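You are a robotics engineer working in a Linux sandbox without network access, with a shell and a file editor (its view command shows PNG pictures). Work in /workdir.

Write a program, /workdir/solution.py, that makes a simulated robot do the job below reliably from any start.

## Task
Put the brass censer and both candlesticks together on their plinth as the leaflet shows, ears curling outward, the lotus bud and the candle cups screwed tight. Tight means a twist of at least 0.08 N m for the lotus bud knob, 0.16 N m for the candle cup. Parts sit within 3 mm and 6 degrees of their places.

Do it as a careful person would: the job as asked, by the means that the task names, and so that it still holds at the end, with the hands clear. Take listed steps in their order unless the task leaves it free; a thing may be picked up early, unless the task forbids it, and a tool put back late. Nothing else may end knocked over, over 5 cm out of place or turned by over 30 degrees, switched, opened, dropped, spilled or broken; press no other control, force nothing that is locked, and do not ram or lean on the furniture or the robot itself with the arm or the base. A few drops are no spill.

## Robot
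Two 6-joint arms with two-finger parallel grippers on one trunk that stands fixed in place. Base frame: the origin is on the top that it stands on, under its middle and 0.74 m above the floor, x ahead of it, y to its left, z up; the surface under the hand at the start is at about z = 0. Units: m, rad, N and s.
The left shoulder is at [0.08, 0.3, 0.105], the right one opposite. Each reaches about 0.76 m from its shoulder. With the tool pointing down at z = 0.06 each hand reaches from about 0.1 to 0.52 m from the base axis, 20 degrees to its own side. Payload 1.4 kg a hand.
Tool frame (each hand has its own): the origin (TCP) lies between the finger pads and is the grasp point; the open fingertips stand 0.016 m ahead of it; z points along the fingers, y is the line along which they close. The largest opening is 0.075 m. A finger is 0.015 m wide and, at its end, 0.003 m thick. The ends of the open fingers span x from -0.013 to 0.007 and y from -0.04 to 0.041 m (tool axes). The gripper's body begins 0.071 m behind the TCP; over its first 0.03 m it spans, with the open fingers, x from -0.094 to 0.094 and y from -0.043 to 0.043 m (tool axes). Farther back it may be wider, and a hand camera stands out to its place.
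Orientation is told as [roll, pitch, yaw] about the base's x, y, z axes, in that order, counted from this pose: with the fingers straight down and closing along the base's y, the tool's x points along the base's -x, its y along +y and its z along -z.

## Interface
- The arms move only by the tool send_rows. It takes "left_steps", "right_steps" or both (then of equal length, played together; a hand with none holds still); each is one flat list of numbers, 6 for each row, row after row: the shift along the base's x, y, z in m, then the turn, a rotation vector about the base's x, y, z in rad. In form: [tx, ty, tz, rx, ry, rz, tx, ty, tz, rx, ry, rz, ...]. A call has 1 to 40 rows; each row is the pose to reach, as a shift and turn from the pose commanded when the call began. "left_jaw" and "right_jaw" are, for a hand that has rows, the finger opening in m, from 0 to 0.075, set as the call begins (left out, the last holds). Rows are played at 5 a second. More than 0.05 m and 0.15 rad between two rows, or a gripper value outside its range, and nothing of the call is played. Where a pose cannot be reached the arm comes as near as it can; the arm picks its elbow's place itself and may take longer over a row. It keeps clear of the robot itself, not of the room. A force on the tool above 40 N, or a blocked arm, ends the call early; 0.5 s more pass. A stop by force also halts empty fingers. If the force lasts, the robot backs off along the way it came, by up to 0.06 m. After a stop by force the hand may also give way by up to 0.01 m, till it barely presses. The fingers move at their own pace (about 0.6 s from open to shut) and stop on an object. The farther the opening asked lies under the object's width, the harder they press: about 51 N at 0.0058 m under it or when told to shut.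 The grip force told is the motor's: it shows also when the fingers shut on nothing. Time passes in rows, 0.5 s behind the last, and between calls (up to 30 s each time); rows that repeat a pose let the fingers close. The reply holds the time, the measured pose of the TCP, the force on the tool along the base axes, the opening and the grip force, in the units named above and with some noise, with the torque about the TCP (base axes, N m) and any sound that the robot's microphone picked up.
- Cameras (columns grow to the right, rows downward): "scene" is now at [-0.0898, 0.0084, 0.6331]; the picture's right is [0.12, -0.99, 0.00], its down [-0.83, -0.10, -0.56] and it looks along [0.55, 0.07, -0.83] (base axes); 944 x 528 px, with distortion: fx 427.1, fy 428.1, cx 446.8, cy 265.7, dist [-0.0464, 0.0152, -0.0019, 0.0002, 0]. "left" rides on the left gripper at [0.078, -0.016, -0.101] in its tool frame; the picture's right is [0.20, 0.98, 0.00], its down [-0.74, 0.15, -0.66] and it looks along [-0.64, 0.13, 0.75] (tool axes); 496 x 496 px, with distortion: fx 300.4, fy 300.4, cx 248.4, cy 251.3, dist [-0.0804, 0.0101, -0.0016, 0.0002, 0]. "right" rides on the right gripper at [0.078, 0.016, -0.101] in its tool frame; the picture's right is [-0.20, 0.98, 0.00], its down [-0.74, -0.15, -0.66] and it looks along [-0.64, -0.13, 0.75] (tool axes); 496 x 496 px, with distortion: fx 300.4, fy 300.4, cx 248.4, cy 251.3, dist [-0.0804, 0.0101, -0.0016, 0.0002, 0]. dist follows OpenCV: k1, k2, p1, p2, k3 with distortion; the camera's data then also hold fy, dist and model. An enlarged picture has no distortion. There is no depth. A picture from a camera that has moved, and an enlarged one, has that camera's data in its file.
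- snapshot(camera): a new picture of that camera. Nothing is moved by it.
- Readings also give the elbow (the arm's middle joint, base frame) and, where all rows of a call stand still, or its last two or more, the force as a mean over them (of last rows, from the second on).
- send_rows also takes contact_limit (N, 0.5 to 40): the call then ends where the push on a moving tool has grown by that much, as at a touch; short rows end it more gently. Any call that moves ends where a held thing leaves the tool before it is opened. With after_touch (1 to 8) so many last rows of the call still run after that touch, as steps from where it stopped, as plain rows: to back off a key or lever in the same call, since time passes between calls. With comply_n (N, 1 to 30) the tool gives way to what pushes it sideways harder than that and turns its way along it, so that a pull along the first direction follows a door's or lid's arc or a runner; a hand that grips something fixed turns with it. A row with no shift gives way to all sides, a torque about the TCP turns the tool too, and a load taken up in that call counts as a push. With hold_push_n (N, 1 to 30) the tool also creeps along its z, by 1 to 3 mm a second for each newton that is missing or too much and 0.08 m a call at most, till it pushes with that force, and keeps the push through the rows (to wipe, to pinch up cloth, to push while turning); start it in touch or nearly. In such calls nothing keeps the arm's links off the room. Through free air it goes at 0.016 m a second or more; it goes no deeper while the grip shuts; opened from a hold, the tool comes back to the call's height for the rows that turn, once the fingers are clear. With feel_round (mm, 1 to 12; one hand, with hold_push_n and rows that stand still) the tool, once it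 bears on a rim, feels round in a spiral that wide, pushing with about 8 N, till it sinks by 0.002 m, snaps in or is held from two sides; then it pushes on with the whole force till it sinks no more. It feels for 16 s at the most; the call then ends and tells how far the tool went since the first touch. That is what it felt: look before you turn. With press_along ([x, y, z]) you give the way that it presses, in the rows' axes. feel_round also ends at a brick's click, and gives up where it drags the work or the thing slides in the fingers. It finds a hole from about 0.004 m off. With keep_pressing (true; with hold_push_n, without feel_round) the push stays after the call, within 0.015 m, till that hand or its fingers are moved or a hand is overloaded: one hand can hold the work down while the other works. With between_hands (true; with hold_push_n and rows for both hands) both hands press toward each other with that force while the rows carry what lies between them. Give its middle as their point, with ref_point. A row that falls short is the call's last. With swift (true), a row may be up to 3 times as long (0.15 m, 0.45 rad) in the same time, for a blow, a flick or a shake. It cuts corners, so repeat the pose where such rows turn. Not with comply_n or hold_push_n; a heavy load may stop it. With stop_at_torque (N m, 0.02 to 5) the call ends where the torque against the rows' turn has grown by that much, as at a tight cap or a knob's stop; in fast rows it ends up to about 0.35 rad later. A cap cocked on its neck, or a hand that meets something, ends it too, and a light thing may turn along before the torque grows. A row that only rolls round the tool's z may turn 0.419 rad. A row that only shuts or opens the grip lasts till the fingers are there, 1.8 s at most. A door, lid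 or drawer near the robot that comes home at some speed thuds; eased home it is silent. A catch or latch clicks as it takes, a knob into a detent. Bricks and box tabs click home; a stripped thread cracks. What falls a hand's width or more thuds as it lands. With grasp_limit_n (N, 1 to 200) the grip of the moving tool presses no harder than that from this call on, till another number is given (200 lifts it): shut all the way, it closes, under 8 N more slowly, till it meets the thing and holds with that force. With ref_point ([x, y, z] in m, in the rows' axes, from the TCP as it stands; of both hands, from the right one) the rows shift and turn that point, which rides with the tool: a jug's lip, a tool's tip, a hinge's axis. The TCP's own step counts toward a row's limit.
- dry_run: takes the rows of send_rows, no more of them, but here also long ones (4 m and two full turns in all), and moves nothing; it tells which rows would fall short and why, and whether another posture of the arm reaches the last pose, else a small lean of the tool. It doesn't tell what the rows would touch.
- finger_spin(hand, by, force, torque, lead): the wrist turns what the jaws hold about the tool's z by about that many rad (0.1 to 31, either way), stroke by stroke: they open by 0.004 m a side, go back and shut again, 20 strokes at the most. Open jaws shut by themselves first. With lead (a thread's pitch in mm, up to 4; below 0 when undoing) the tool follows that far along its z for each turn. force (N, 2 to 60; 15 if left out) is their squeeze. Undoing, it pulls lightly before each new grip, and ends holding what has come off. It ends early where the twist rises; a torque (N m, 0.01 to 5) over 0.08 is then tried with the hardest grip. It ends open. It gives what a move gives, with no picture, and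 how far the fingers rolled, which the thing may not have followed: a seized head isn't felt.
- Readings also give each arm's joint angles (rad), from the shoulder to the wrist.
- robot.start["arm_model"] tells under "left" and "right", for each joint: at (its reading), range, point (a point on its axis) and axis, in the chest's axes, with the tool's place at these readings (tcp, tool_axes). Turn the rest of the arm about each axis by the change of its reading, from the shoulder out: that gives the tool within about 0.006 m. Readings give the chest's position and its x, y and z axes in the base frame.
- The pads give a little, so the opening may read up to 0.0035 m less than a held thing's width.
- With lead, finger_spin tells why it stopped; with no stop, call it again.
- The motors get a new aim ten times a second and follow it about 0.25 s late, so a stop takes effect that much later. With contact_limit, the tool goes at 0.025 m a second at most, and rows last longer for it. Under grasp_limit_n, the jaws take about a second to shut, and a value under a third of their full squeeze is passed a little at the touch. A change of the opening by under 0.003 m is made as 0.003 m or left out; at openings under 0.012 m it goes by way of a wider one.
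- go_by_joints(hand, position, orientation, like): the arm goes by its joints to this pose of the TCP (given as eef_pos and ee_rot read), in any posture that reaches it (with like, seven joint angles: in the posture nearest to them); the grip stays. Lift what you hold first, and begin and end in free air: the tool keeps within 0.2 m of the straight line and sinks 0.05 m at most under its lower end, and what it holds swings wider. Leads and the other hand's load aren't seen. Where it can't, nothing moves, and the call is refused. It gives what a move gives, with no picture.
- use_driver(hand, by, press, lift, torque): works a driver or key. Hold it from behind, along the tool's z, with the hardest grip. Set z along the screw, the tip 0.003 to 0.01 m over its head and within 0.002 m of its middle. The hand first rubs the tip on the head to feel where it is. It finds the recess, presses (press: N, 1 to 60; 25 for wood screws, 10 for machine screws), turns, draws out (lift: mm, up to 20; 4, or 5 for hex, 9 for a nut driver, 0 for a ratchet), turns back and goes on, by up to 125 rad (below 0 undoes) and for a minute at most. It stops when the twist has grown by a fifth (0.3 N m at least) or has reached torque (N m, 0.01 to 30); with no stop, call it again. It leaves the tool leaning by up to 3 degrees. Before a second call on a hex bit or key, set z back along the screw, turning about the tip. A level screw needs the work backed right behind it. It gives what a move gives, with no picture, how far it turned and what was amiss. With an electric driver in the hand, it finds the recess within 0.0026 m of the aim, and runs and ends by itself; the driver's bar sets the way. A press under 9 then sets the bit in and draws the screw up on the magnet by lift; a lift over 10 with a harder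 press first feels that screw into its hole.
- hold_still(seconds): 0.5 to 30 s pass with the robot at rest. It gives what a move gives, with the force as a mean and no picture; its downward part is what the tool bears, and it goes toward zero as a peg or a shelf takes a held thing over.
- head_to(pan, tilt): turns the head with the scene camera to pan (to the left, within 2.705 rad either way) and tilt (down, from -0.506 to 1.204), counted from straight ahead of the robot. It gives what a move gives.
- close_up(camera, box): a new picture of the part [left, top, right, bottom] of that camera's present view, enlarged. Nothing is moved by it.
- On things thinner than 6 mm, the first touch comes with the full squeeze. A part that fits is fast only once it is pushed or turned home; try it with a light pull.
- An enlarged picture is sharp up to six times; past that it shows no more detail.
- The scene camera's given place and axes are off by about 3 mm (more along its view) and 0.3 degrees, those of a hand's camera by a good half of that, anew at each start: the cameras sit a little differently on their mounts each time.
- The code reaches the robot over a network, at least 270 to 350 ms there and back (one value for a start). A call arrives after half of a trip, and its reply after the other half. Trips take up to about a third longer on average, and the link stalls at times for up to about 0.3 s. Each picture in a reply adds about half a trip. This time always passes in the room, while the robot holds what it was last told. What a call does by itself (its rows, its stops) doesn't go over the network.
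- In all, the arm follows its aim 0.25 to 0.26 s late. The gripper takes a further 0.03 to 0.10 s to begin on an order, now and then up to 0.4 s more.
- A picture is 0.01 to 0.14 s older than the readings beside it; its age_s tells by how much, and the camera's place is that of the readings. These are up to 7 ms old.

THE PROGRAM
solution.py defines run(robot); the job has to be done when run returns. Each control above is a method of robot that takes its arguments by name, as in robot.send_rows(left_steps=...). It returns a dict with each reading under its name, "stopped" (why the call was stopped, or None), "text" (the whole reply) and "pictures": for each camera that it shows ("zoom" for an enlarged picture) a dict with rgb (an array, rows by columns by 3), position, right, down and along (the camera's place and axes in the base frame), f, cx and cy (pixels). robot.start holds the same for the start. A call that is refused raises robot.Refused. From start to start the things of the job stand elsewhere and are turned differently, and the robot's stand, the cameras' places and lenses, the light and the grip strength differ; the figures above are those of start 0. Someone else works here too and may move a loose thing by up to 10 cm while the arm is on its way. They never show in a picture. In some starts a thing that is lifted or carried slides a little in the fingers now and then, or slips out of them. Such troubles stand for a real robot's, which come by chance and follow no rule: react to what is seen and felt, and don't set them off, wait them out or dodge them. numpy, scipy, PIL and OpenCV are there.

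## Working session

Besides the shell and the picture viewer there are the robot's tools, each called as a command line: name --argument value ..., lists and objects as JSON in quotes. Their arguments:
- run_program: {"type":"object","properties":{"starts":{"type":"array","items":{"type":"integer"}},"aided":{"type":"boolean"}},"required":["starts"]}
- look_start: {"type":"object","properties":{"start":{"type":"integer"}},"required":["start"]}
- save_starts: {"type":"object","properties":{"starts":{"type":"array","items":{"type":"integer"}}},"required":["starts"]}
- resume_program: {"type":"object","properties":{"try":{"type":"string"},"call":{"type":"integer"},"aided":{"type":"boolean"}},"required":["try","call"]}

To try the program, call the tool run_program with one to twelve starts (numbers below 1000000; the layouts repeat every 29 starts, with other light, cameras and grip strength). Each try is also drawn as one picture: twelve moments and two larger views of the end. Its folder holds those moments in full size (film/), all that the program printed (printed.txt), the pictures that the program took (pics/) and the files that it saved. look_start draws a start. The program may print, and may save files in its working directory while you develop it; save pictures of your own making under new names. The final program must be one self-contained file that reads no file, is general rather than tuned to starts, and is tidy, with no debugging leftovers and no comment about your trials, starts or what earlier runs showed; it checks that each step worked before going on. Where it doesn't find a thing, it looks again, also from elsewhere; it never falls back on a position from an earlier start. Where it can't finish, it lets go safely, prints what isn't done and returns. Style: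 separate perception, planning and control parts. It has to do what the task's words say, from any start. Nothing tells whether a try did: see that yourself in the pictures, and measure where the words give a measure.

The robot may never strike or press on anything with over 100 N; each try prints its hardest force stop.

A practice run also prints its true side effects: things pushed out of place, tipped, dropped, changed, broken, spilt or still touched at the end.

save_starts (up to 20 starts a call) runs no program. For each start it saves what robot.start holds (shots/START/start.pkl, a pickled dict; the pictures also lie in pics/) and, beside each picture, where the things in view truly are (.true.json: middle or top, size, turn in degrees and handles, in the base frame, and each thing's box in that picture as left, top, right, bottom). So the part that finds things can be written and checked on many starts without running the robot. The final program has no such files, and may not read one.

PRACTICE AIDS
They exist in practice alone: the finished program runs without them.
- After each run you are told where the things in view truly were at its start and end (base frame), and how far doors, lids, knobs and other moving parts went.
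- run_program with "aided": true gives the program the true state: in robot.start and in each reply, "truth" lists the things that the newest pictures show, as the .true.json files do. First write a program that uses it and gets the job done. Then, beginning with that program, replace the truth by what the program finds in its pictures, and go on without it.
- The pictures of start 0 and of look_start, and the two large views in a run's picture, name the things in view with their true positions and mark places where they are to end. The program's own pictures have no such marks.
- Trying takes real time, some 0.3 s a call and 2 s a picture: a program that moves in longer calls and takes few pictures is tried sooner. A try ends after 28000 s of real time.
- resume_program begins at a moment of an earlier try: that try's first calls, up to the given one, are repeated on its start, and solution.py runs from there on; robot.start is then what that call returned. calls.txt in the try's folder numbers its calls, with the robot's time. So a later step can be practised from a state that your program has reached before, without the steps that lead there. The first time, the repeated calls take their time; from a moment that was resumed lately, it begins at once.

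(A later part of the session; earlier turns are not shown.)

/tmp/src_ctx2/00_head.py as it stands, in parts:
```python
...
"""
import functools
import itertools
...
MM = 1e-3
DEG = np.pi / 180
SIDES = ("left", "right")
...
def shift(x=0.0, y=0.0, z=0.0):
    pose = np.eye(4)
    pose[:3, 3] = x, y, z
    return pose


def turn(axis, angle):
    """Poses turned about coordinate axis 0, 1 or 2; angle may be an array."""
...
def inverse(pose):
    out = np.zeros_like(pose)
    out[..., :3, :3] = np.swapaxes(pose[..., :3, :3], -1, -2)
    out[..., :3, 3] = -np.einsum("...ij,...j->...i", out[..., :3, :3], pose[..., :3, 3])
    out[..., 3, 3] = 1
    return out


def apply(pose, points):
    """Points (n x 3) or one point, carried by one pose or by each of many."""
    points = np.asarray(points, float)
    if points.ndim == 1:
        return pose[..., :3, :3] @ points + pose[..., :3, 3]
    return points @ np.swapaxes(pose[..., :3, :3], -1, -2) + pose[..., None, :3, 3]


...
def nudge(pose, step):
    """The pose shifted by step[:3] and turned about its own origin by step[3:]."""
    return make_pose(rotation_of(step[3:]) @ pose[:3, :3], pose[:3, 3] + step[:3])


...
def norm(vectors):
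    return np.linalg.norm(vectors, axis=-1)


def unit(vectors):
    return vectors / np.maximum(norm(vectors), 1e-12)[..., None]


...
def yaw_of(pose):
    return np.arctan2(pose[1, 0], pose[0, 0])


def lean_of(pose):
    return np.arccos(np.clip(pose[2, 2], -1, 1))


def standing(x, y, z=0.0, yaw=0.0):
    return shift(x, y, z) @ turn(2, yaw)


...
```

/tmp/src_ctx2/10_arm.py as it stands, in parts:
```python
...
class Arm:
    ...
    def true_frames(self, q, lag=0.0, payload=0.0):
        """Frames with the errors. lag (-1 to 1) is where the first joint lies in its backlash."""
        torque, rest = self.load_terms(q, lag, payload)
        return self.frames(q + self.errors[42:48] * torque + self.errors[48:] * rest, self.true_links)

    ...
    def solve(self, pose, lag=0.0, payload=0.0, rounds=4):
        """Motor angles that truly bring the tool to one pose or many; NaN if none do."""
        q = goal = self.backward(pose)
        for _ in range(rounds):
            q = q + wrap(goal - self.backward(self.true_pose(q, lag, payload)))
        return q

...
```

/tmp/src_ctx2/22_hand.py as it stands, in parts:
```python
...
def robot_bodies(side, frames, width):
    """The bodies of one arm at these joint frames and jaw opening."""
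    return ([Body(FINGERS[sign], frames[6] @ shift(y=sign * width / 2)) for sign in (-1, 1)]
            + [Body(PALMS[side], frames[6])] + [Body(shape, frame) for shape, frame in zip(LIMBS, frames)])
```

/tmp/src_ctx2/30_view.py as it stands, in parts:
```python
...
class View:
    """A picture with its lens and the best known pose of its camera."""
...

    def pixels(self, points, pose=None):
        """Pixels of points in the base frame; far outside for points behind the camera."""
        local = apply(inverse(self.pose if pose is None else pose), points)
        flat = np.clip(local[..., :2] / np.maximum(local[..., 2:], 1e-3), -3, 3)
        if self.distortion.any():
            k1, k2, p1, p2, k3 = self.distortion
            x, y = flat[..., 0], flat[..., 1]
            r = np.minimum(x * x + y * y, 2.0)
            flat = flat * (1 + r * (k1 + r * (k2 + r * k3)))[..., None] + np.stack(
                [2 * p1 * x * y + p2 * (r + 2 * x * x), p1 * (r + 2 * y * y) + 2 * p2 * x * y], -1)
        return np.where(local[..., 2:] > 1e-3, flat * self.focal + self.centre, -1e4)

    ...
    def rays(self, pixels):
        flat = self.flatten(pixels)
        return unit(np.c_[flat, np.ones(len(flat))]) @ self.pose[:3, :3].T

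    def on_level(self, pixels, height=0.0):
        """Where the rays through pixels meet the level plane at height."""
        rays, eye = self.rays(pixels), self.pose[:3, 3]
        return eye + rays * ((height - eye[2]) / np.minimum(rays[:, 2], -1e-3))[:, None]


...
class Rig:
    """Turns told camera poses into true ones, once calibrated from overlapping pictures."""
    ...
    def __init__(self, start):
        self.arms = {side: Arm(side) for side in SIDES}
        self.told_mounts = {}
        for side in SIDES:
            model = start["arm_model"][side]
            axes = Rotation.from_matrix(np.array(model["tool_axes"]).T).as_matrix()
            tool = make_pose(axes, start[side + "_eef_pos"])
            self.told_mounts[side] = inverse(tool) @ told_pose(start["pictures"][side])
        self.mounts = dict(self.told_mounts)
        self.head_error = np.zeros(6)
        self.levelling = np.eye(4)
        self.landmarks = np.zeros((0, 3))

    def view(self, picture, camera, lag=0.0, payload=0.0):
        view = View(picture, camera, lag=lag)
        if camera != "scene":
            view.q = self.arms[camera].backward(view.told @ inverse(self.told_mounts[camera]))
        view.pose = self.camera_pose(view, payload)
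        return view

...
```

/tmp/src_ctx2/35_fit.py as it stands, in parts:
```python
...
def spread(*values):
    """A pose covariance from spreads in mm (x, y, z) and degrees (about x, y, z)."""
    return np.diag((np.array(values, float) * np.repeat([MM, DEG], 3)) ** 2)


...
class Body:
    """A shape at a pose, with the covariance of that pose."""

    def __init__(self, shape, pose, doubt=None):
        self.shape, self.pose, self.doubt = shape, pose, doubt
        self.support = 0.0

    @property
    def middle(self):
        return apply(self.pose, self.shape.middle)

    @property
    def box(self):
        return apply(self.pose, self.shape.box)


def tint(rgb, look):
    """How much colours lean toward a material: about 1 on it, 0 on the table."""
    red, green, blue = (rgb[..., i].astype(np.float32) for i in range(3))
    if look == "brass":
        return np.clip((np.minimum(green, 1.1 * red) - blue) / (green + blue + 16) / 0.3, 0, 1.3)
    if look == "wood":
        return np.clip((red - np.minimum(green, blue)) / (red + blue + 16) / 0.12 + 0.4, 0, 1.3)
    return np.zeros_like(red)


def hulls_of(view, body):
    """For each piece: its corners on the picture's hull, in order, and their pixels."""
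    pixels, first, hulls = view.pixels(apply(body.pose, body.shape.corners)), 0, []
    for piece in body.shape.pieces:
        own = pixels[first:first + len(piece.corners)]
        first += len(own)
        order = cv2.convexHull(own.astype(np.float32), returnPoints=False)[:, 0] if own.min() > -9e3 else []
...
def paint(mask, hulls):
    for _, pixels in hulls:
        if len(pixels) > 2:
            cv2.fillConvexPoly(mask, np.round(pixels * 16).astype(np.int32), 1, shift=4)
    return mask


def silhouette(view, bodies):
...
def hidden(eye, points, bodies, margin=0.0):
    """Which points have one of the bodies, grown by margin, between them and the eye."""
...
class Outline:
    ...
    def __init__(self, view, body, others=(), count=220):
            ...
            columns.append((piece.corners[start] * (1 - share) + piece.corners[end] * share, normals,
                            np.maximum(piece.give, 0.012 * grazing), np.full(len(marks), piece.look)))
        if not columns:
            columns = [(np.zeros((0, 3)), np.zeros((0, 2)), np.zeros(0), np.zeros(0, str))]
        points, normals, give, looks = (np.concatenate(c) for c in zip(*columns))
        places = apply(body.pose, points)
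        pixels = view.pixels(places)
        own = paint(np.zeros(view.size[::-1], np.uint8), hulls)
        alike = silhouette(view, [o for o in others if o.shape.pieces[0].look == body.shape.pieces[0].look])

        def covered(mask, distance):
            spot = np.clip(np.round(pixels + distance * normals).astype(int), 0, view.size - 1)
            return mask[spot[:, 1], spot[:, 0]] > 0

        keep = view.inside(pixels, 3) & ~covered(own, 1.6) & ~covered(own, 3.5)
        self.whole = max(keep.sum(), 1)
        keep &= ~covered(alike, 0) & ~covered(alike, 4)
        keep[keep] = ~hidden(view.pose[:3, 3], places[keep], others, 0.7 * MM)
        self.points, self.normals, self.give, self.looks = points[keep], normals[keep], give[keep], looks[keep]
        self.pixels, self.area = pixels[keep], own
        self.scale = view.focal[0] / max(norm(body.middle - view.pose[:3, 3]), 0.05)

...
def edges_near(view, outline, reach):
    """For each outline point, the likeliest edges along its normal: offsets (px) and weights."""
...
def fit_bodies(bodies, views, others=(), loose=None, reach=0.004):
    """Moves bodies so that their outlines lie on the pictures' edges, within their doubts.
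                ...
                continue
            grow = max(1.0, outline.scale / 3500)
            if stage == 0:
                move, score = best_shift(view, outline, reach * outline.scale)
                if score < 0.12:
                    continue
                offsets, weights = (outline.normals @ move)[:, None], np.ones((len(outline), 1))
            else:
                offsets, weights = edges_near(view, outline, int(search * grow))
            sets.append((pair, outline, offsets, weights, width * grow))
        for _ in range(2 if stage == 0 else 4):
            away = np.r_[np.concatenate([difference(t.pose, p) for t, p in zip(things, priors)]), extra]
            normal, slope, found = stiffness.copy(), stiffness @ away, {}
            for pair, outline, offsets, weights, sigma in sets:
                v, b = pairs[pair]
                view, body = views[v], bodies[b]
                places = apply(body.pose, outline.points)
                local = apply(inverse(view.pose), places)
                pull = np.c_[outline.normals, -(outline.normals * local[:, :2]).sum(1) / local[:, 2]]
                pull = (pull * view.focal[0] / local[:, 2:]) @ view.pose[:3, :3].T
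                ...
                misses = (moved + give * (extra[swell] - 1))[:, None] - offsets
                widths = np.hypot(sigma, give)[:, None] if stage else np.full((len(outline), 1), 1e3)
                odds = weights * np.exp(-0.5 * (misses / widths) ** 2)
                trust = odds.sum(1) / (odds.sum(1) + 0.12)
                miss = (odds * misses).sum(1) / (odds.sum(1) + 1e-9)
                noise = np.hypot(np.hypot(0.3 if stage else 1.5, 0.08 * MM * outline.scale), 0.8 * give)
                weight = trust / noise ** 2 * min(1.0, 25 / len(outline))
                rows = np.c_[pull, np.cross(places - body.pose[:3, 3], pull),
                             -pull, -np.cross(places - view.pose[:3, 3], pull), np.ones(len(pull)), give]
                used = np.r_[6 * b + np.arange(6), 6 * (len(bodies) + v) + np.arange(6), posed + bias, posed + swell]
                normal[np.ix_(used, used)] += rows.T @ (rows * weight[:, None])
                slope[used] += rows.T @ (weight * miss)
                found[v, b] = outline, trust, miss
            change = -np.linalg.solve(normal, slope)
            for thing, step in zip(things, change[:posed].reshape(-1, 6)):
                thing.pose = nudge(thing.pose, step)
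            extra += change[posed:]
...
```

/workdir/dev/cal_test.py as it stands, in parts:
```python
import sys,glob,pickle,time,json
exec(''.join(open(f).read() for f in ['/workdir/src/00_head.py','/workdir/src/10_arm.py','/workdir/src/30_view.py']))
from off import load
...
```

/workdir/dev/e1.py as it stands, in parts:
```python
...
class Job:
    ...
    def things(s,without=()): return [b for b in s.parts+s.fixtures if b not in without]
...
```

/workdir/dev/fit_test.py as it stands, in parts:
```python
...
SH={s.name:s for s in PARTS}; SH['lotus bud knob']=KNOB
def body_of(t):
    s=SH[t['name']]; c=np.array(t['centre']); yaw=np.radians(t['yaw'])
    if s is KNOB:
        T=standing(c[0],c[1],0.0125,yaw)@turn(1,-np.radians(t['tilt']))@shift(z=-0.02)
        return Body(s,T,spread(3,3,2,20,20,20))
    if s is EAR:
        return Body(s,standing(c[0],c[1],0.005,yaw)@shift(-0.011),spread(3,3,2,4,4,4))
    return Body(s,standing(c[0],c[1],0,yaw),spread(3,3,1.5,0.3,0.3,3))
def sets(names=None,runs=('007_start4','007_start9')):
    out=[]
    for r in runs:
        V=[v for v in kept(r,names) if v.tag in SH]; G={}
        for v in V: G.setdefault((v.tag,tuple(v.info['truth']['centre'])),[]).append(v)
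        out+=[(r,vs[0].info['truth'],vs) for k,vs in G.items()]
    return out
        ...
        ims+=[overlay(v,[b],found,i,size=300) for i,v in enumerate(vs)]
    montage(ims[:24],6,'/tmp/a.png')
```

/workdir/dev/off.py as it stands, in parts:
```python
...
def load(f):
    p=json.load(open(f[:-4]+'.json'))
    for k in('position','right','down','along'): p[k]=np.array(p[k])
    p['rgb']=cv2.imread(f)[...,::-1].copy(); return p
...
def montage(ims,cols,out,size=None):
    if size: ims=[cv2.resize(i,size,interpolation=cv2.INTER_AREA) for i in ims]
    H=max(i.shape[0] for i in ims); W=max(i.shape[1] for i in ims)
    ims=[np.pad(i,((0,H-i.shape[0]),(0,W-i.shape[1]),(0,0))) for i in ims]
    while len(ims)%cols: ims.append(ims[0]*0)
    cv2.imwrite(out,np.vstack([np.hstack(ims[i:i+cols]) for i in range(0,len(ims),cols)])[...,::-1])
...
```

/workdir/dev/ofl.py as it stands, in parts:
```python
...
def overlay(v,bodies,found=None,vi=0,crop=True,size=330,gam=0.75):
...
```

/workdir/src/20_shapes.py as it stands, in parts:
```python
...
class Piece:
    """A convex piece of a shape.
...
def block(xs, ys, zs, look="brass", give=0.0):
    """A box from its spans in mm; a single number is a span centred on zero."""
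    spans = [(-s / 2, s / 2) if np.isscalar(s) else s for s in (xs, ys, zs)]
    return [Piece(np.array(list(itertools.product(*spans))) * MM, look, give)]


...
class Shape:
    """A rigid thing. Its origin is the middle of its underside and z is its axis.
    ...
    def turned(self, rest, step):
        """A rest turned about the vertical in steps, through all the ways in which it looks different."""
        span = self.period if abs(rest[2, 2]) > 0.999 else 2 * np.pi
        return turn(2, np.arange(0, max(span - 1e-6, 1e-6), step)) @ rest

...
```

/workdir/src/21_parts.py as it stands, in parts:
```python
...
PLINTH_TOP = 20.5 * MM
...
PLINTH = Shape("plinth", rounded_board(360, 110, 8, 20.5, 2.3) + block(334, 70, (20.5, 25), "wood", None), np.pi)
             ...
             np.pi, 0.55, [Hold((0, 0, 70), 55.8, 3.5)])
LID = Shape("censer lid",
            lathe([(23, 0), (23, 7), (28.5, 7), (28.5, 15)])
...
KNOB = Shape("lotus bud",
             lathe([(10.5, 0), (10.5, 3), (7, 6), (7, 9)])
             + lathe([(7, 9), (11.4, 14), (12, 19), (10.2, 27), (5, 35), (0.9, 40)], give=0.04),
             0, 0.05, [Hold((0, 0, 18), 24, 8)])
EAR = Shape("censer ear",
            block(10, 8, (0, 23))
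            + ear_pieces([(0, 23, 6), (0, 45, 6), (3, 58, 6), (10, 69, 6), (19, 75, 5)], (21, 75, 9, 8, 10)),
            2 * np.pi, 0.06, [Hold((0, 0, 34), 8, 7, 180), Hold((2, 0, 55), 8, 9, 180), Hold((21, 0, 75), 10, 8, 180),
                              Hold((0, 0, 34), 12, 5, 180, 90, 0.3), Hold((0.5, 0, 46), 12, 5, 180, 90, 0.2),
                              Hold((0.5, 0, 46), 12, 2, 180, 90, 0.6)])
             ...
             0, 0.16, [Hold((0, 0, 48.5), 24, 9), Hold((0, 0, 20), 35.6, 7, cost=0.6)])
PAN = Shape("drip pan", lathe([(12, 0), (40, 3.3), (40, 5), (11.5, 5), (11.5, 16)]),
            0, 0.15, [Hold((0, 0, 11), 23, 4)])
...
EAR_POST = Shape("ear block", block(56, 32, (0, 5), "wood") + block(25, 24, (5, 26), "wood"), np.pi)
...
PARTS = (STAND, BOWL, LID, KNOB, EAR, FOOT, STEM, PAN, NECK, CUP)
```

```bash
cd /workdir && python3 - <<'EOF'
p='/workdir/src/30_view.py'; s=open(p).read()
s=s.replace('''    def pixels(self, points, pose=None):
        """Pixels of points in the base frame; far outside for points behind the camera."""
        local = apply(inverse(self.pose if pose is None else pose), points)''','''    @property
    def eye(self):
        return self.pose[:3, 3]

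    def scale_at(self, point):
        """Pixels to a metre at a point."""
        return self.focal[0] / max(norm(point - self.eye), 0.05)

    def patch(self, middle, half, factor):
        """The square of this view around a pixel, scaled by factor; half is half its new side."""
        patch = copy.copy(self)
        corner = np.asarray(middle) * factor - half
        patch.size = np.full(2, 2 * half)
        source = cv2.GaussianBlur(self.rgb, (0, 0), 0.4 / factor) if factor < 0.7 else self.rgb
        patch.rgb = patch.smooth = cv2.warpAffine(source, np.c_[np.eye(2) * factor, -corner], patch.size.tolist())
        patch.focal, patch.centre, patch.slopes = self.focal * factor, self.centre * factor - corner, {}
        return patch

    def colours_at(self, points):
        """The colours at a grid of points; black where they are out of view."""
        return cv2.remap(self.smooth, self.pixels(points).astype(np.float32), None, cv2.INTER_LINEAR)

    def pixels(self, points):
        """Pixels of points in the base frame; far outside for points behind the camera."""
        local = apply(inverse(self.pose), points)''')
s=s.replace('''        rays, eye = self.rays(pixels), self.pose[:3, 3]
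        return eye + rays * ((height - eye[2]) / np.minimum(rays[:, 2], -1e-3))[:, None]
''','''        rays = self.rays(pixels)
        return self.eye + rays * ((height - self.eye[2]) / np.minimum(rays[:, 2], -1e-3))[:, None]


def level_grid(xs, ys, step, height):
    """Points on a level plane, rows along y and columns along x."""
    x, y = np.meshgrid(np.arange(*xs, step), np.arange(*ys, step))
    return np.dstack([x, y, np.full_like(x, height)])


def white_balance(view):
    """Gains that give the table its usual blue-grey in this camera."""
    colours = view.colours_at(level_grid((0.1, 0.5), (-0.45, 0.45), 0.01, 0.0)).reshape(-1, 3)
    colours = colours[(colours.mean(1) > 60) & (colours.mean(1) < 170)]
    hues = colours / colours.mean(1, keepdims=True)
    hues = hues[hues[:, 2] - hues[:, 0] >= np.percentile(hues[:, 2] - hues[:, 0], 35)]
    return np.array([0.905, 1.02, 1.075]) / np.median(hues, 0)
''')
s=s.replace('''        self.mounts = dict(self.told_mounts)
''','''        self.mounts = dict(self.told_mounts)
        self.gains = {camera: white_balance(View(picture, camera)) for camera, picture in start["pictures"].items()}
''')
s=s.replace('''        view = View(picture, camera, lag=lag)
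        if camera''','''        view = View(picture, camera, lag=lag)
        view.rgb = cv2.transform(view.rgb, np.diag(self.gains[camera]))
        if camera''')
open(p,'w').write(s)
p='/workdir/src/00_head.py'; s=open(p).read()
s=s.replace('import functools','import copy\nimport functools')
open(p,'w').write(s)
p='/workdir/src/35_fit.py'; s=open(p).read()
s=s.replace("o.shape.pieces[0].look == body.shape.pieces[0].look","o.shape.look == body.shape.look")
s=s.replace("hidden(view.pose[:3, 3], places[keep]","hidden(view.eye, places[keep]")
s=s.replace("self.scale = view.focal[0] / max(norm(body.middle - view.pose[:3, 3]), 0.05)","self.scale = view.scale_at(body.middle)")
s=s.replace("np.cross(places - view.pose[:3, 3], pull)","np.cross(places - view.eye, pull)")
s=s.replace('''                offsets, weights = edges_near(view, outline, int(search * grow))
''','''                offsets, weights = edges_near(view, outline, int(search * grow))
            if stage < 2:
                weights = weights * (outline.looks != "steel")[:, None]
''')
open(p,'w').write(s)
EOF
cat > src/40_find.py <<'EOF'
# =============================================================================
# Perception: finding things
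# =============================================================================

TABLE_AREA = (-0.06, 0.72), (-0.88, 0.88)
EAR_IN_BLOCK = shift(z=5 * MM) @ turn(1, 3 * DEG)


def table_coloured(rgb):
    return rgb[..., 2] - rgb[..., 0] > 0.03 * (rgb[..., 2] + rgb[..., 0])


def grown(mask, pixels):
    return cv2.dilate(mask.astype(np.uint8), cv2.getStructuringElement(cv2.MORPH_ELLIPSE, (2 * pixels + 1,) * 2))


def find_plinth(view, arms):
    """The best place for the plinth's dark red top in a wide view; None if none is good."""
    step, half = 4 * MM, 52
    grid = level_grid((-0.1, 0.7), (-0.7, 0.7), step, PLINTH_TOP)
    colours = view.colours_at(grid)
    red, green, blue = np.moveaxis(colours, -1, 0)
    evidence = ((red - green > 0.03 * (red + green)) & (red - green > 1.3 * (green - blue))) * 1.0 - table_coloured(colours)
    evidence *= cv2.remap(silhouette(view, arms), view.pixels(grid).astype(np.float32), None, cv2.INTER_NEAREST) == 0
    offsets, best = level_grid((-half * step, (half + 0.5) * step), (-half * step, (half + 0.5) * step), step, 0), None
    for yaw in np.arange(0, 180, 2) * DEG:
        outside = (abs(apply(turn(2, -yaw), offsets)) - PLINTH.high)[..., :2].max(-1)
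        top, border = outside < 0, (outside > 0) & (outside < 0.025)
        score = cv2.filter2D(evidence, -1, top / top.sum() - border / border.sum(), borderType=cv2.BORDER_CONSTANT)
        if score.max() > (best[0] if best else 0.8):
            best = score.max(), standing(*grid.reshape(-1, 3)[score.argmax(), :2], 0, yaw)
    return best and Body(PLINTH, best[1], spread(5, 5, 1.5, 0.15, 0.15, 2))


def find_leaflet(landmarks, rng):
    """The leaflet's leaning board as an obstacle, from the landmarks in its print; None if they show none."""
    points = landmarks[(abs(landmarks - [0.58, 0, 0.17]) < [0.27, 0.8, 0.13]).all(1)]
    if len(points) < 30:
        return None
    corners = points[rng.integers(0, len(points), (200, 3))]
    normals = np.cross(corners[:, 1] - corners[:, 0], corners[:, 2] - corners[:, 0])
    near = (abs(((points[:, None] - corners[:, 0]) * unit(normals)).sum(-1)) < 4 * MM) & (norm(normals) > 1e-3)
    points = points[near[:, near.sum(0).argmax()]]
    if len(points) < 25:
        return None
    normal = np.linalg.svd(points - points.mean(0), full_matrices=False)[2][2]
    frame = standing(*points.mean(0)[:2], 0, np.arctan(normal[1] / normal[0]))
    local = apply(inverse(frame), points) / MM
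    slope, foot = np.polyfit(local[:, 2], local[:, 0], 1)
    left, right = np.percentile(local[:, 1], [1, 99])
    span = min(left - 30, right - 400), max(right + 30, left + 400)
    side = [(foot - 6, 0), (foot + 285 * slope - 6, 285), (foot + 285 * slope + 40, 285), (foot + 285 * slope + 90, 0)]
    return Body(Shape("leaflet", [Piece(np.array([(x, y, z) for x, z in side for y in span]) * MM, "paper", None)]), frame)


def brass_blobs(view, known):
    """Patches of brass on the table that no known body explains, as (place, radius), largest first."""
    brass = (tint(view.smooth, "brass") > 0.8) & (grown(silhouette(view, known), 2) == 0)
    count, labels, boxes, _ = cv2.connectedComponentsWithStats(grown(brass, 2))
    table, blobs = table_coloured(view.smooth), []
    for label in np.flatnonzero(boxes[1:, 4] > 40) + 1:
        left, top, width, height, _ = boxes[label]
        window = np.s_[max(top - 8, 0):top + height + 8, max(left - 8, 0):left + width + 8]
        own = labels[window] == label
        place = view.on_level([left + width / 2, top + height / 2], 0.02)[0]
        scale = view.scale_at(place)
        area, radius = (brass[window] & own).sum() / scale ** 2, max(width, height) / 2 / scale
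        on_table = all(low < value < high for value, (low, high) in zip(place, TABLE_AREA))
        if on_table and area > 1.1e-4 and radius < 0.15 and table[window][(grown(own, 6) > 0) & ~own].mean() > 0.15:
            blobs.append((area, place, radius))
    return [blob[1:] for blob in sorted(blobs, key=lambda blob: -blob[0])]


def usual_rests(shape):
    """How a part stands at the start: upright, but the bud lies and the ears are in their block."""
    if shape is KNOB:
        return [rest for rest in shape.rests if abs(rest[2, 2]) < 0.5]
    return [EAR_IN_BLOCK if shape is EAR else np.eye(4)]


def post_under(ear):
    """The piece of the ear block that an ear stands in; none if it lies."""
    upright = ear.shape is EAR and lean_of(ear.pose) < 15 * DEG
    return [Body(EAR_POST, standing(*ear.pose[:2, 3], 0, yaw_of(ear.pose)))] * int(upright)


def likely_bodies(view, place, radius, guesses, known):
    """Slides each guess, a (shape, rest), over a blob. Returns the bodies that match best, in order."""
    scale = 750
    patch = view.patch(view.pixels(place), int((2 * radius + 0.03) * scale), scale / view.scale_at(place))
    level = np.clip((tint(patch.rgb, "brass") - 0.35) / 0.55, 0, 1)
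    unseen = (silhouette(patch, known) > 0) | ~patch.rgb.any(2)
    level[unseen] = 0.4
    spot = np.array(np.mgrid[:len(level), :len(level)]) - len(level) / 2
    blob = max((level * ~unseen)[np.hypot(*spot) < 1.2 * radius * scale].sum(), 1)
    matches = []
    for shape, rest in guesses:
        height, ranked = apply(rest, shape.centre)[2], []
        start = view.on_level(view.pixels(place), height)[0]
        for pose in shape.turned(rest, 15 * DEG):
            body = Body(shape, shift(*(start - apply(pose, shape.centre))[:2]) @ pose)
            hulls = [hull for hull, piece in zip(hulls_of(patch, body), shape.pieces) if piece.look == "brass"]
            mask = paint(np.zeros(level.shape, np.uint8), hulls)
            left, top, width, tall = cv2.boundingRect(grown(mask, 5))
            mask = mask[top:top + tall, left:left + width].astype(np.float32)
            if not 0 < mask.sum() < 4 * blob:
                continue
            rim = mask - cv2.GaussianBlur(mask, (0, 0), 2.0)
            fill = cv2.matchTemplate(level, mask, cv2.TM_CCORR) / mask.sum()
            score = cv2.matchTemplate(level, rim, cv2.TM_CCORR) / (rim * mask).sum() * fill
            score += 0.3 * fill * min(mask.sum() / blob, 1)
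            rows, columns = np.mgrid[:len(score), :len(score[0])]
            score[np.hypot(columns - left, rows - top) > (radius + 0.01) * scale] = 0
            _, best, _, corner = cv2.minMaxLoc(score)
            moved = patch.on_level(patch.pixels(start) + corner - [left, top], height)[0]
            ranked.append((best, Body(shape, shift(*(moved - start)) @ body.pose)))
        matches += sorted(ranked, key=lambda match: -match[0])[:2]
    matches.sort(key=lambda match: -match[0])
    return [body for score, body in matches[:6] if score > max(0.3, 0.7 * matches[0][0])]


def brass_share(view, body, others):
    """How much of what should show of a body is brass-coloured."""
    hulls = [hull for hull, piece in zip(hulls_of(view, body), body.shape.pieces) if piece.look == "brass"]
    mask = (paint(np.zeros(view.size[::-1], np.uint8), hulls) > 0) & (silhouette(view, others) == 0)
    return float((tint(view.rgb[mask], "brass") > 0.5).mean()) if mask.any() else 0.0


def identify(view, place, radius, guesses, known):
    """The part that best explains a blob in an enlarged view, with its support; None if there is none."""
    bodies = likely_bodies(view, place, radius, guesses, known)
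    for body in bodies:
        tilt = 0.3 if lean_of(body.pose) < DEG else 2 if post_under(body) else 8
        body.doubt = spread(4, 4, 2, tilt, tilt, 10)
        others = known + post_under(body)
        found, _ = fit_bodies([body], [view], others, [spread(0.01, 0.01, 0.01, 1e-3, 1e-3, 1e-3)], 3 * MM)
        shown = len(found[0, 0][0]) / found[0, 0][0].whole if found else 0.0
        body.support *= min(1.0, brass_share(view, body, others) / 0.75, shown / 0.55)
    return max(bodies, key=lambda body: body.support, default=None)


def table_plane(points, spreads):
    """The change of frame that lays measured points of the table top on z = 0."""
    rows, weights = np.c_[points[:, :2], np.ones(len(points))], 1 / spreads ** 2
    for _ in range(5):
        normal = rows.T @ (rows * weights[:, None]) + np.diag(np.array([0.4 * DEG, 0.4 * DEG, 5 * MM]) ** -2)
        plane = np.linalg.solve(normal, rows.T @ (weights * points[:, 2]))
        weights = 1 / (spreads ** 2 + (rows @ plane - points[:, 2]) ** 2)
    return nudge(np.eye(4), np.array([0, 0, -plane[2], -plane[1], plane[0], 0]))
EOF
cat > /tmp/m.py <<'EOF'
exec(open('/workdir/dev/fit_test.py').read().split("if __name__")[0])
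ims=[]
for i in range(29):
    st=pickle.load(open(f'/workdir/shots/{i}/start.pkl','rb')); rig=Rig(st); v=rig.view(st['pictures']['scene'],'scene')
    arms=sum((robot_bodies(s,rig.arms[s].true_frames(np.delete(st[s+'_joint angles'],2)),0.075) for s in SIDES),[])
    T=things(i); p=[t for t in T if 'plinth' in t['name']][0]; t0=time.time(); b=find_plinth(v,arms); t1=time.time()
    B=brass_blobs(v,arms); P=np.array([t['centre'] for t in T if t['name'] in SH])
    d=np.array([norm(P[:,:2]-b_[0][:2]).min() for b_ in B])
    print(i,[g.round(2).tolist() for g in rig.gains.values()],None if b is None else ((b.pose[:2,3]-p['centre'][:2])*1000).round(),None if b is None else round((yaw_of(b.pose)/DEG-p['yaw']+90)%180-90),round(t1-t0,2),len(B),'far',[B[k][0][:2].round(2).tolist() for k in np.flatnonzero(d>0.04)])
EOF
python3 /tmp/m.py
```

```text
0 [[0.96, 1.0, 1.03], [0.98, 1.0, 1.02], [1.01, 1.0, 1.0]] [2. 4.] 0 0.33 13 far []
1 [[0.99, 1.0, 1.01], [1.01, 1.01, 0.99], [1.01, 1.0, 0.99]] [-3. -2.] 0 0.34 10 far [[0.34, -0.46]]
2 [[0.98, 1.0, 1.02], [0.99, 1.0, 1.01], [0.96, 1.0, 1.03]] [7. 0.] 1 0.35 13 far [[0.3, 0.61], [0.43, -0.11]]
3 [[1.01, 1.0, 0.99], [0.98, 1.01, 1.02], [1.15, 0.99, 0.91]] [-7. -4.] 1 0.35 11 far [[0.35, -0.32]]
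4 [[0.97, 1.0, 1.02], [1.0, 1.0, 1.0], [0.95, 1.01, 1.04]] [-2. -3.] 0 0.35 13 far [[0.61, -0.09]]
5 [[1.02, 1.0, 0.99], [0.97, 0.99, 1.03], [0.99, 1.0, 1.01]] [-3.  0.] 0 0.33 11 far []
6 [[0.99, 1.0, 1.01], [0.99, 0.99, 1.01], [0.96, 1.0, 1.04]] [4. 6.] 1 0.35 11 far []
7 [[0.97, 1.0, 1.03], [0.94, 1.0, 1.05], [0.96, 1.0, 1.04]] [-6.  6.] 2 0.32 11 far []
8 [[0.98, 1.0, 1.02], [0.98, 1.0, 1.02], [1.01, 1.0, 1.0]] [-1.  1.] -1 0.32 12 far [[0.39, -0.45]]
9 [[0.98, 1.0, 1.02], [0.99, 1.0, 1.01], [1.04, 0.99, 0.98]] [-4.  0.] 0 0.34 13 far []
10 [[0.96, 1.0, 1.04], [1.03, 1.0, 0.98], [1.02, 1.0, 0.99]] [-4. -1.] 1 0.33 12 far [[0.51, -0.35]]
11 [[1.01, 1.0, 0.99], [1.01, 0.99, 1.0], [0.98, 1.0, 1.02]] [5. 9.] 1 0.33 13 far [[0.19, -0.52]]
12 [[1.11, 0.99, 0.93], [0.94, 1.0, 1.06], [1.0, 0.99, 1.01]] [-3.  3.] 0 0.36 12 far []
13 [[1.01, 1.0, 0.99], [1.0, 1.0, 1.0], [0.99, 1.0, 1.01]] [0. 5.] 0 0.34 13 far []
14 [[1.03, 0.99, 0.98], [1.02, 0.99, 0.99], [0.93, 1.01, 1.06]] [0. 1.] 1 0.34 12 far [[0.41, -0.01]]
15 [[0.99, 1.01, 1.0], [0.99, 1.0, 1.01], [0.95, 1.01, 1.03]] [-3.  3.] 0 0.35 14 far [[0.5, -0.23], [0.19, 0.51]]
16 [[0.98, 1.0, 1.02], [0.96, 1.0, 1.04], [0.98, 1.0, 1.02]] [-4.  2.] 1 0.33 11 far []
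17 [[0.99, 1.01, 1.0], [0.95, 1.01, 1.04], [0.99, 1.0, 1.01]] [6. 1.] 0 0.35 11 far [[0.36, -0.32]]
18 [[1.0, 1.0, 0.99], [1.02, 1.0, 0.99], [0.97, 1.01, 1.02]] [-5.  3.] -1 0.33 11 far [[0.28, 0.58]]
19 [[0.99, 1.0, 1.01], [0.96, 1.0, 1.03], [0.99, 1.0, 1.01]] [-7.  3.] 0 0.3 11 far []
20 [[0.98, 1.01, 1.01], [0.99, 1.01, 1.0], [0.95, 1.01, 1.03]] [ 0. -6.] 0 0.3 14 far [[0.57, -0.18], [0.31, 0.61]]
21 [[1.01, 1.0, 0.99], [1.01, 1.0, 0.99], [0.97, 1.0, 1.02]] [ 0. -2.] 1 0.3 15 far [[0.41, -0.34], [0.29, 0.61]]
22 [[1.01, 1.0, 0.99], [0.96, 1.01, 1.03], [1.01, 1.0, 0.99]] [-3. -3.] 0 0.3 12 far []
23 [[1.02, 1.0, 0.98], [0.98, 1.0, 1.02], [0.99, 1.01, 0.99]] [-6.  2.] -1 0.3 12 far []
24 [[0.92, 1.0, 1.08], [0.99, 1.0, 1.01], [0.97, 1.01, 1.03]] [ 3. -7.] -2 0.31 13 far [[0.31, 0.62], [0.45, 0.08]]
25 [[0.97, 1.01, 1.02], [0.95, 1.01, 1.04], [0.98, 1.0, 1.01]] [ 1. -3.] 1 0.3 12 far [[0.4, 0.06], [0.27, -0.51]]
26 [[1.02, 1.0, 0.98], [1.0, 1.0, 1.0], [1.01, 1.0, 0.99]] [-7.  2.] 1 0.3 11 far []
27 [[1.01, 1.0, 0.99], [0.98, 1.0, 1.01], [0.98, 1.01, 1.01]] [-4.  0.] 0 0.3 15 far [[0.22, -0.21], [0.19, 0.4]]
28 [[0.95, 1.0, 1.05], [1.0, 1.0, 1.0], [0.95, 1.02, 1.03]] [-2.  6.] 0 0.3 13 far [[0.42, -0.38]]
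```

```bash
cd /workdir && cat > /tmp/m.py <<'EOF'
exec(open('/workdir/dev/fit_test.py').read().split("if __name__")[0])
G=[(s,r) for s in PARTS for r in usual_rests(s)]
for r,t,vs in sets():
    v=[v for v in vs if v.camera=='scene']
    if not v: continue
    v=v[0]; B=brass_blobs(v.patch(v.size/2,80,160/v.size[0]),[]); c=np.array(t['centre'])
    if not B: print('noblob',t['name']); continue
    p,rad=min(B,key=lambda b:norm(b[0][:2]-c[:2])); t0=time.time(); L=likely_bodies(v,p,rad,G,[]); t1=time.time()
    _lb=likely_bodies; likely_bodies=lambda*a:L; b=identify(v,p,rad,G,[]); likely_bodies=_lb
    print(t['name'][-7:],round(rad*1000),'->',None if b is None else (b.shape.name[-5:],((b.middle-c)*1000).round().tolist()),[(x.shape.name[-4:],round(x.support,2)) for x in L],round(t1-t0,2),round(time.time()-t1,2))
EOF
python3 /tmp/m.py
```

```text
r stand 48 -> ('stand', [1.0, 0.0, -0.0]) [('tand', 0.86)] 0.15 0.03
er bowl 72 -> (' bowl', [-1.0, 1.0, 0.0]) [('bowl', 0.8), ('bowl', 0.56)] 0.28 0.05
ser ear 44 -> ('s bud', [88.0, -33.0, -37.0]) [(' ear', 0.35), (' ear', 0.35), (' bud', 0.32), (' bud', 0.36), (' bud', 0.28), (' bud', 0.37)] 0.11 0.1
ser ear 44 -> ('s bud', [44.0, -26.0, -37.0]) [(' ear', 0.36), (' ear', 0.37), (' bud', 0.33), (' bud', 0.38), (' bud', 0.29), (' bud', 0.34)] 0.13 0.1
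ser lid 32 -> ('r lid', [0.0, -0.0, 1.0]) [(' lid', 0.86), ('foot', 0.54), (' bud', 0.41), (' bud', 0.44)] 0.12 0.07
ck foot 38 -> (' foot', [0.0, 1.0, 0.0]) [(' lid', 0.62), ('foot', 0.82), (' bud', 0.39), (' bud', 0.3), (' bud', 0.37)] 0.13 0.11
ed stem 54 -> (' stem', [-1.0, -0.0, 1.0]) [('stem', 0.8)] 0.14 0.04
rip pan 43 -> ('s bud', [-17.0, -24.0, 3.0]) [(' bud', 0.39), (' bud', 0.36), (' bud', 0.33), (' bud', 0.36)] 0.12 0.07
ck foot 32 -> (' foot', [1.0, 0.0, 1.0]) [(' lid', 0.7), ('foot', 0.84), (' bud', 0.52), (' bud', 0.47), (' bud', 0.43), (' bud', 0.46)] 0.12 0.12
ed stem 24 -> (' stem', [0.0, -1.0, 0.0]) [(' cup', 0.5), ('neck', 0.28), ('stem', 0.78), (' bud', 0.24), (' bud', 0.22), (' bud', 0.23)] 0.05 0.11
rip pan 45 -> ('p pan', [1.0, -1.0, 2.0]) [(' pan', 0.88)] 0.12 0.02
in neck 26 -> (' neck', [0.0, -1.0, 0.0]) [('neck', 0.88), (' bud', 0.47), (' bud', 0.32), (' bud', 0.44), (' bud', 0.48)] 0.05 0.09
ud knob 25 -> ('s bud', [1.0, -1.0, 1.0]) [(' bud', 0.8), (' bud', 0.51), (' bud', 0.46), (' bud', 0.55)] 0.06 0.07
dle cup 27 -> ('e cup', [0.0, -0.0, 1.0]) [(' cup', 0.84), ('neck', 0.37), (' bud', 0.41), (' bud', 0.32), (' bud', 0.42), (' bud', 0.61)] 0.06 0.12
r stand 50 -> ('stand', [1.0, -2.0, -1.0]) [('tand', 0.88), ('tand', 0.57)] 0.12 0.06
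er bowl 82 -> (' bowl', [2.0, -0.0, -2.0]) [('bowl', 0.83), ('bowl', 0.68), (' pan', 0.47), ('tand', 0.29), ('tand', 0.31)] 0.3 0.11
ser ear 74 -> (' foot', [107.0, -88.0, 26.0]) [(' lid', 0.71), (' ear', 0.64), (' bud', 0.44), (' bud', 0.51), (' bud', 0.47), ('foot', 0.87)] 0.29 0.12
ser ear 70 -> (' foot', [63.0, -96.0, 26.0]) [(' lid', 0.71), (' ear', 0.62), (' bud', 0.49), (' bud', 0.48), (' bud', 0.5), ('foot', 0.86)] 0.18 0.11
ser lid 19 -> None [] 0.02 0.0
ck foot 34 -> ('r lid', [-3.0, -1.0, -51.0]) [(' lid', 0.87), ('foot', 0.86), (' bud', 0.47)] 0.11 0.07
rip pan 50 -> ('p pan', [1.0, -0.0, 0.0]) [(' pan', 0.88), (' lid', 0.51)] 0.13 0.05
in neck 27 -> (' neck', [1.0, -1.0, 0.0]) [('neck', 0.89), (' bud', 0.55), (' bud', 0.42), (' bud', 0.48), (' bud', 0.5), (' ear', 0.45)] 0.06 0.13
ck foot 71 -> (' foot', [1.0, -1.0, 1.0]) [(' lid', 0.71), ('foot', 0.83), (' bud', 0.5), (' bud', 0.51), (' ear', 0.65), (' bud', 0.46)] 0.3 0.12
ed stem 26 -> (' stem', [0.0, -1.0, 1.0]) [('neck', 0.42), (' cup', 0.49), ('stem', 0.87), (' bud', 0.35), (' bud', 0.36), (' bud', 0.41)] 0.05 0.1
rip pan 49 -> ('p pan', [2.0, -3.0, 0.0]) [(' pan', 0.87)] 0.14 0.04
in neck 26 -> (' neck', [1.0, -2.0, -0.0]) [('neck', 0.89), (' bud', 0.44), (' bud', 0.73), (' bud', 0.42), (' bud', 0.47), (' ear', 0.52)] 0.05 0.12
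ud knob 29 -> ('s bud', [2.0, -3.0, -1.0]) [(' bud', 0.72), (' bud', 0.74), (' bud', 0.74), (' bud', 0.79)] 0.1 0.09
dle cup 30 -> ('e cup', [0.0, -1.0, 1.0]) [(' cup', 0.84), ('neck', 0.51), (' bud', 0.44), (' bud', 0.54), (' bud', 0.48), (' bud', 0.4)] 0.09 0.12
dle cup 28 -> ('e cup', [0.0, -1.0, 0.0]) [(' cup', 0.82), ('neck', 0.45), (' bud', 0.52), (' bud', 0.51), (' bud', 0.51), (' bud', 0.48)] 0.05 0.12
```

```bash
cd /workdir && cat > /tmp/m.py <<'EOF'
exec(open('/workdir/dev/fit_test.py').read().split("if __name__")[0])
ims=[]
for r,t,vs in sets(['censer ear','drip pan','censer lid']):
    if (r,t['name']) not in [('007_start4','censer ear'),('007_start9','censer ear'),('007_start9','censer lid')] and not (r=='007_start4' and t['name']=='drip pan' and t['centre'][1]<0): continue
    v=[v for v in vs if v.camera=='scene'][0]; b=body_of(t); 
    if b.shape is EAR: b.pose=b.pose@turn(1,3*DEG)@shift(-0.002)
    found,_=fit_bodies([b],[v],post_under(b),loose=[spread(.5,.5,.5,.1,.1,.1)]); print(t['name'],b.support)
    p=v.patch(v.pixels(b.middle),160,0.85*3000/v.scale_at(b.middle))
    ims.append(np.vstack([overlay(v,[b],found,0,size=320),np.repeat((tint(p.rgb,'brass')/1.3*255).astype(np.uint8)[...,None],3,2)]))
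montage(ims,6,'/tmp/a.png')
EOF
python3 /tmp/m.py
```

```text
censer ear 0.37214150652283656
censer ear 0.44695241234665595
drip pan 0.8836210688502781
censer ear 0.5650839639485207
censer ear 0.6159271684108784
censer lid 0.24188644550687854
```

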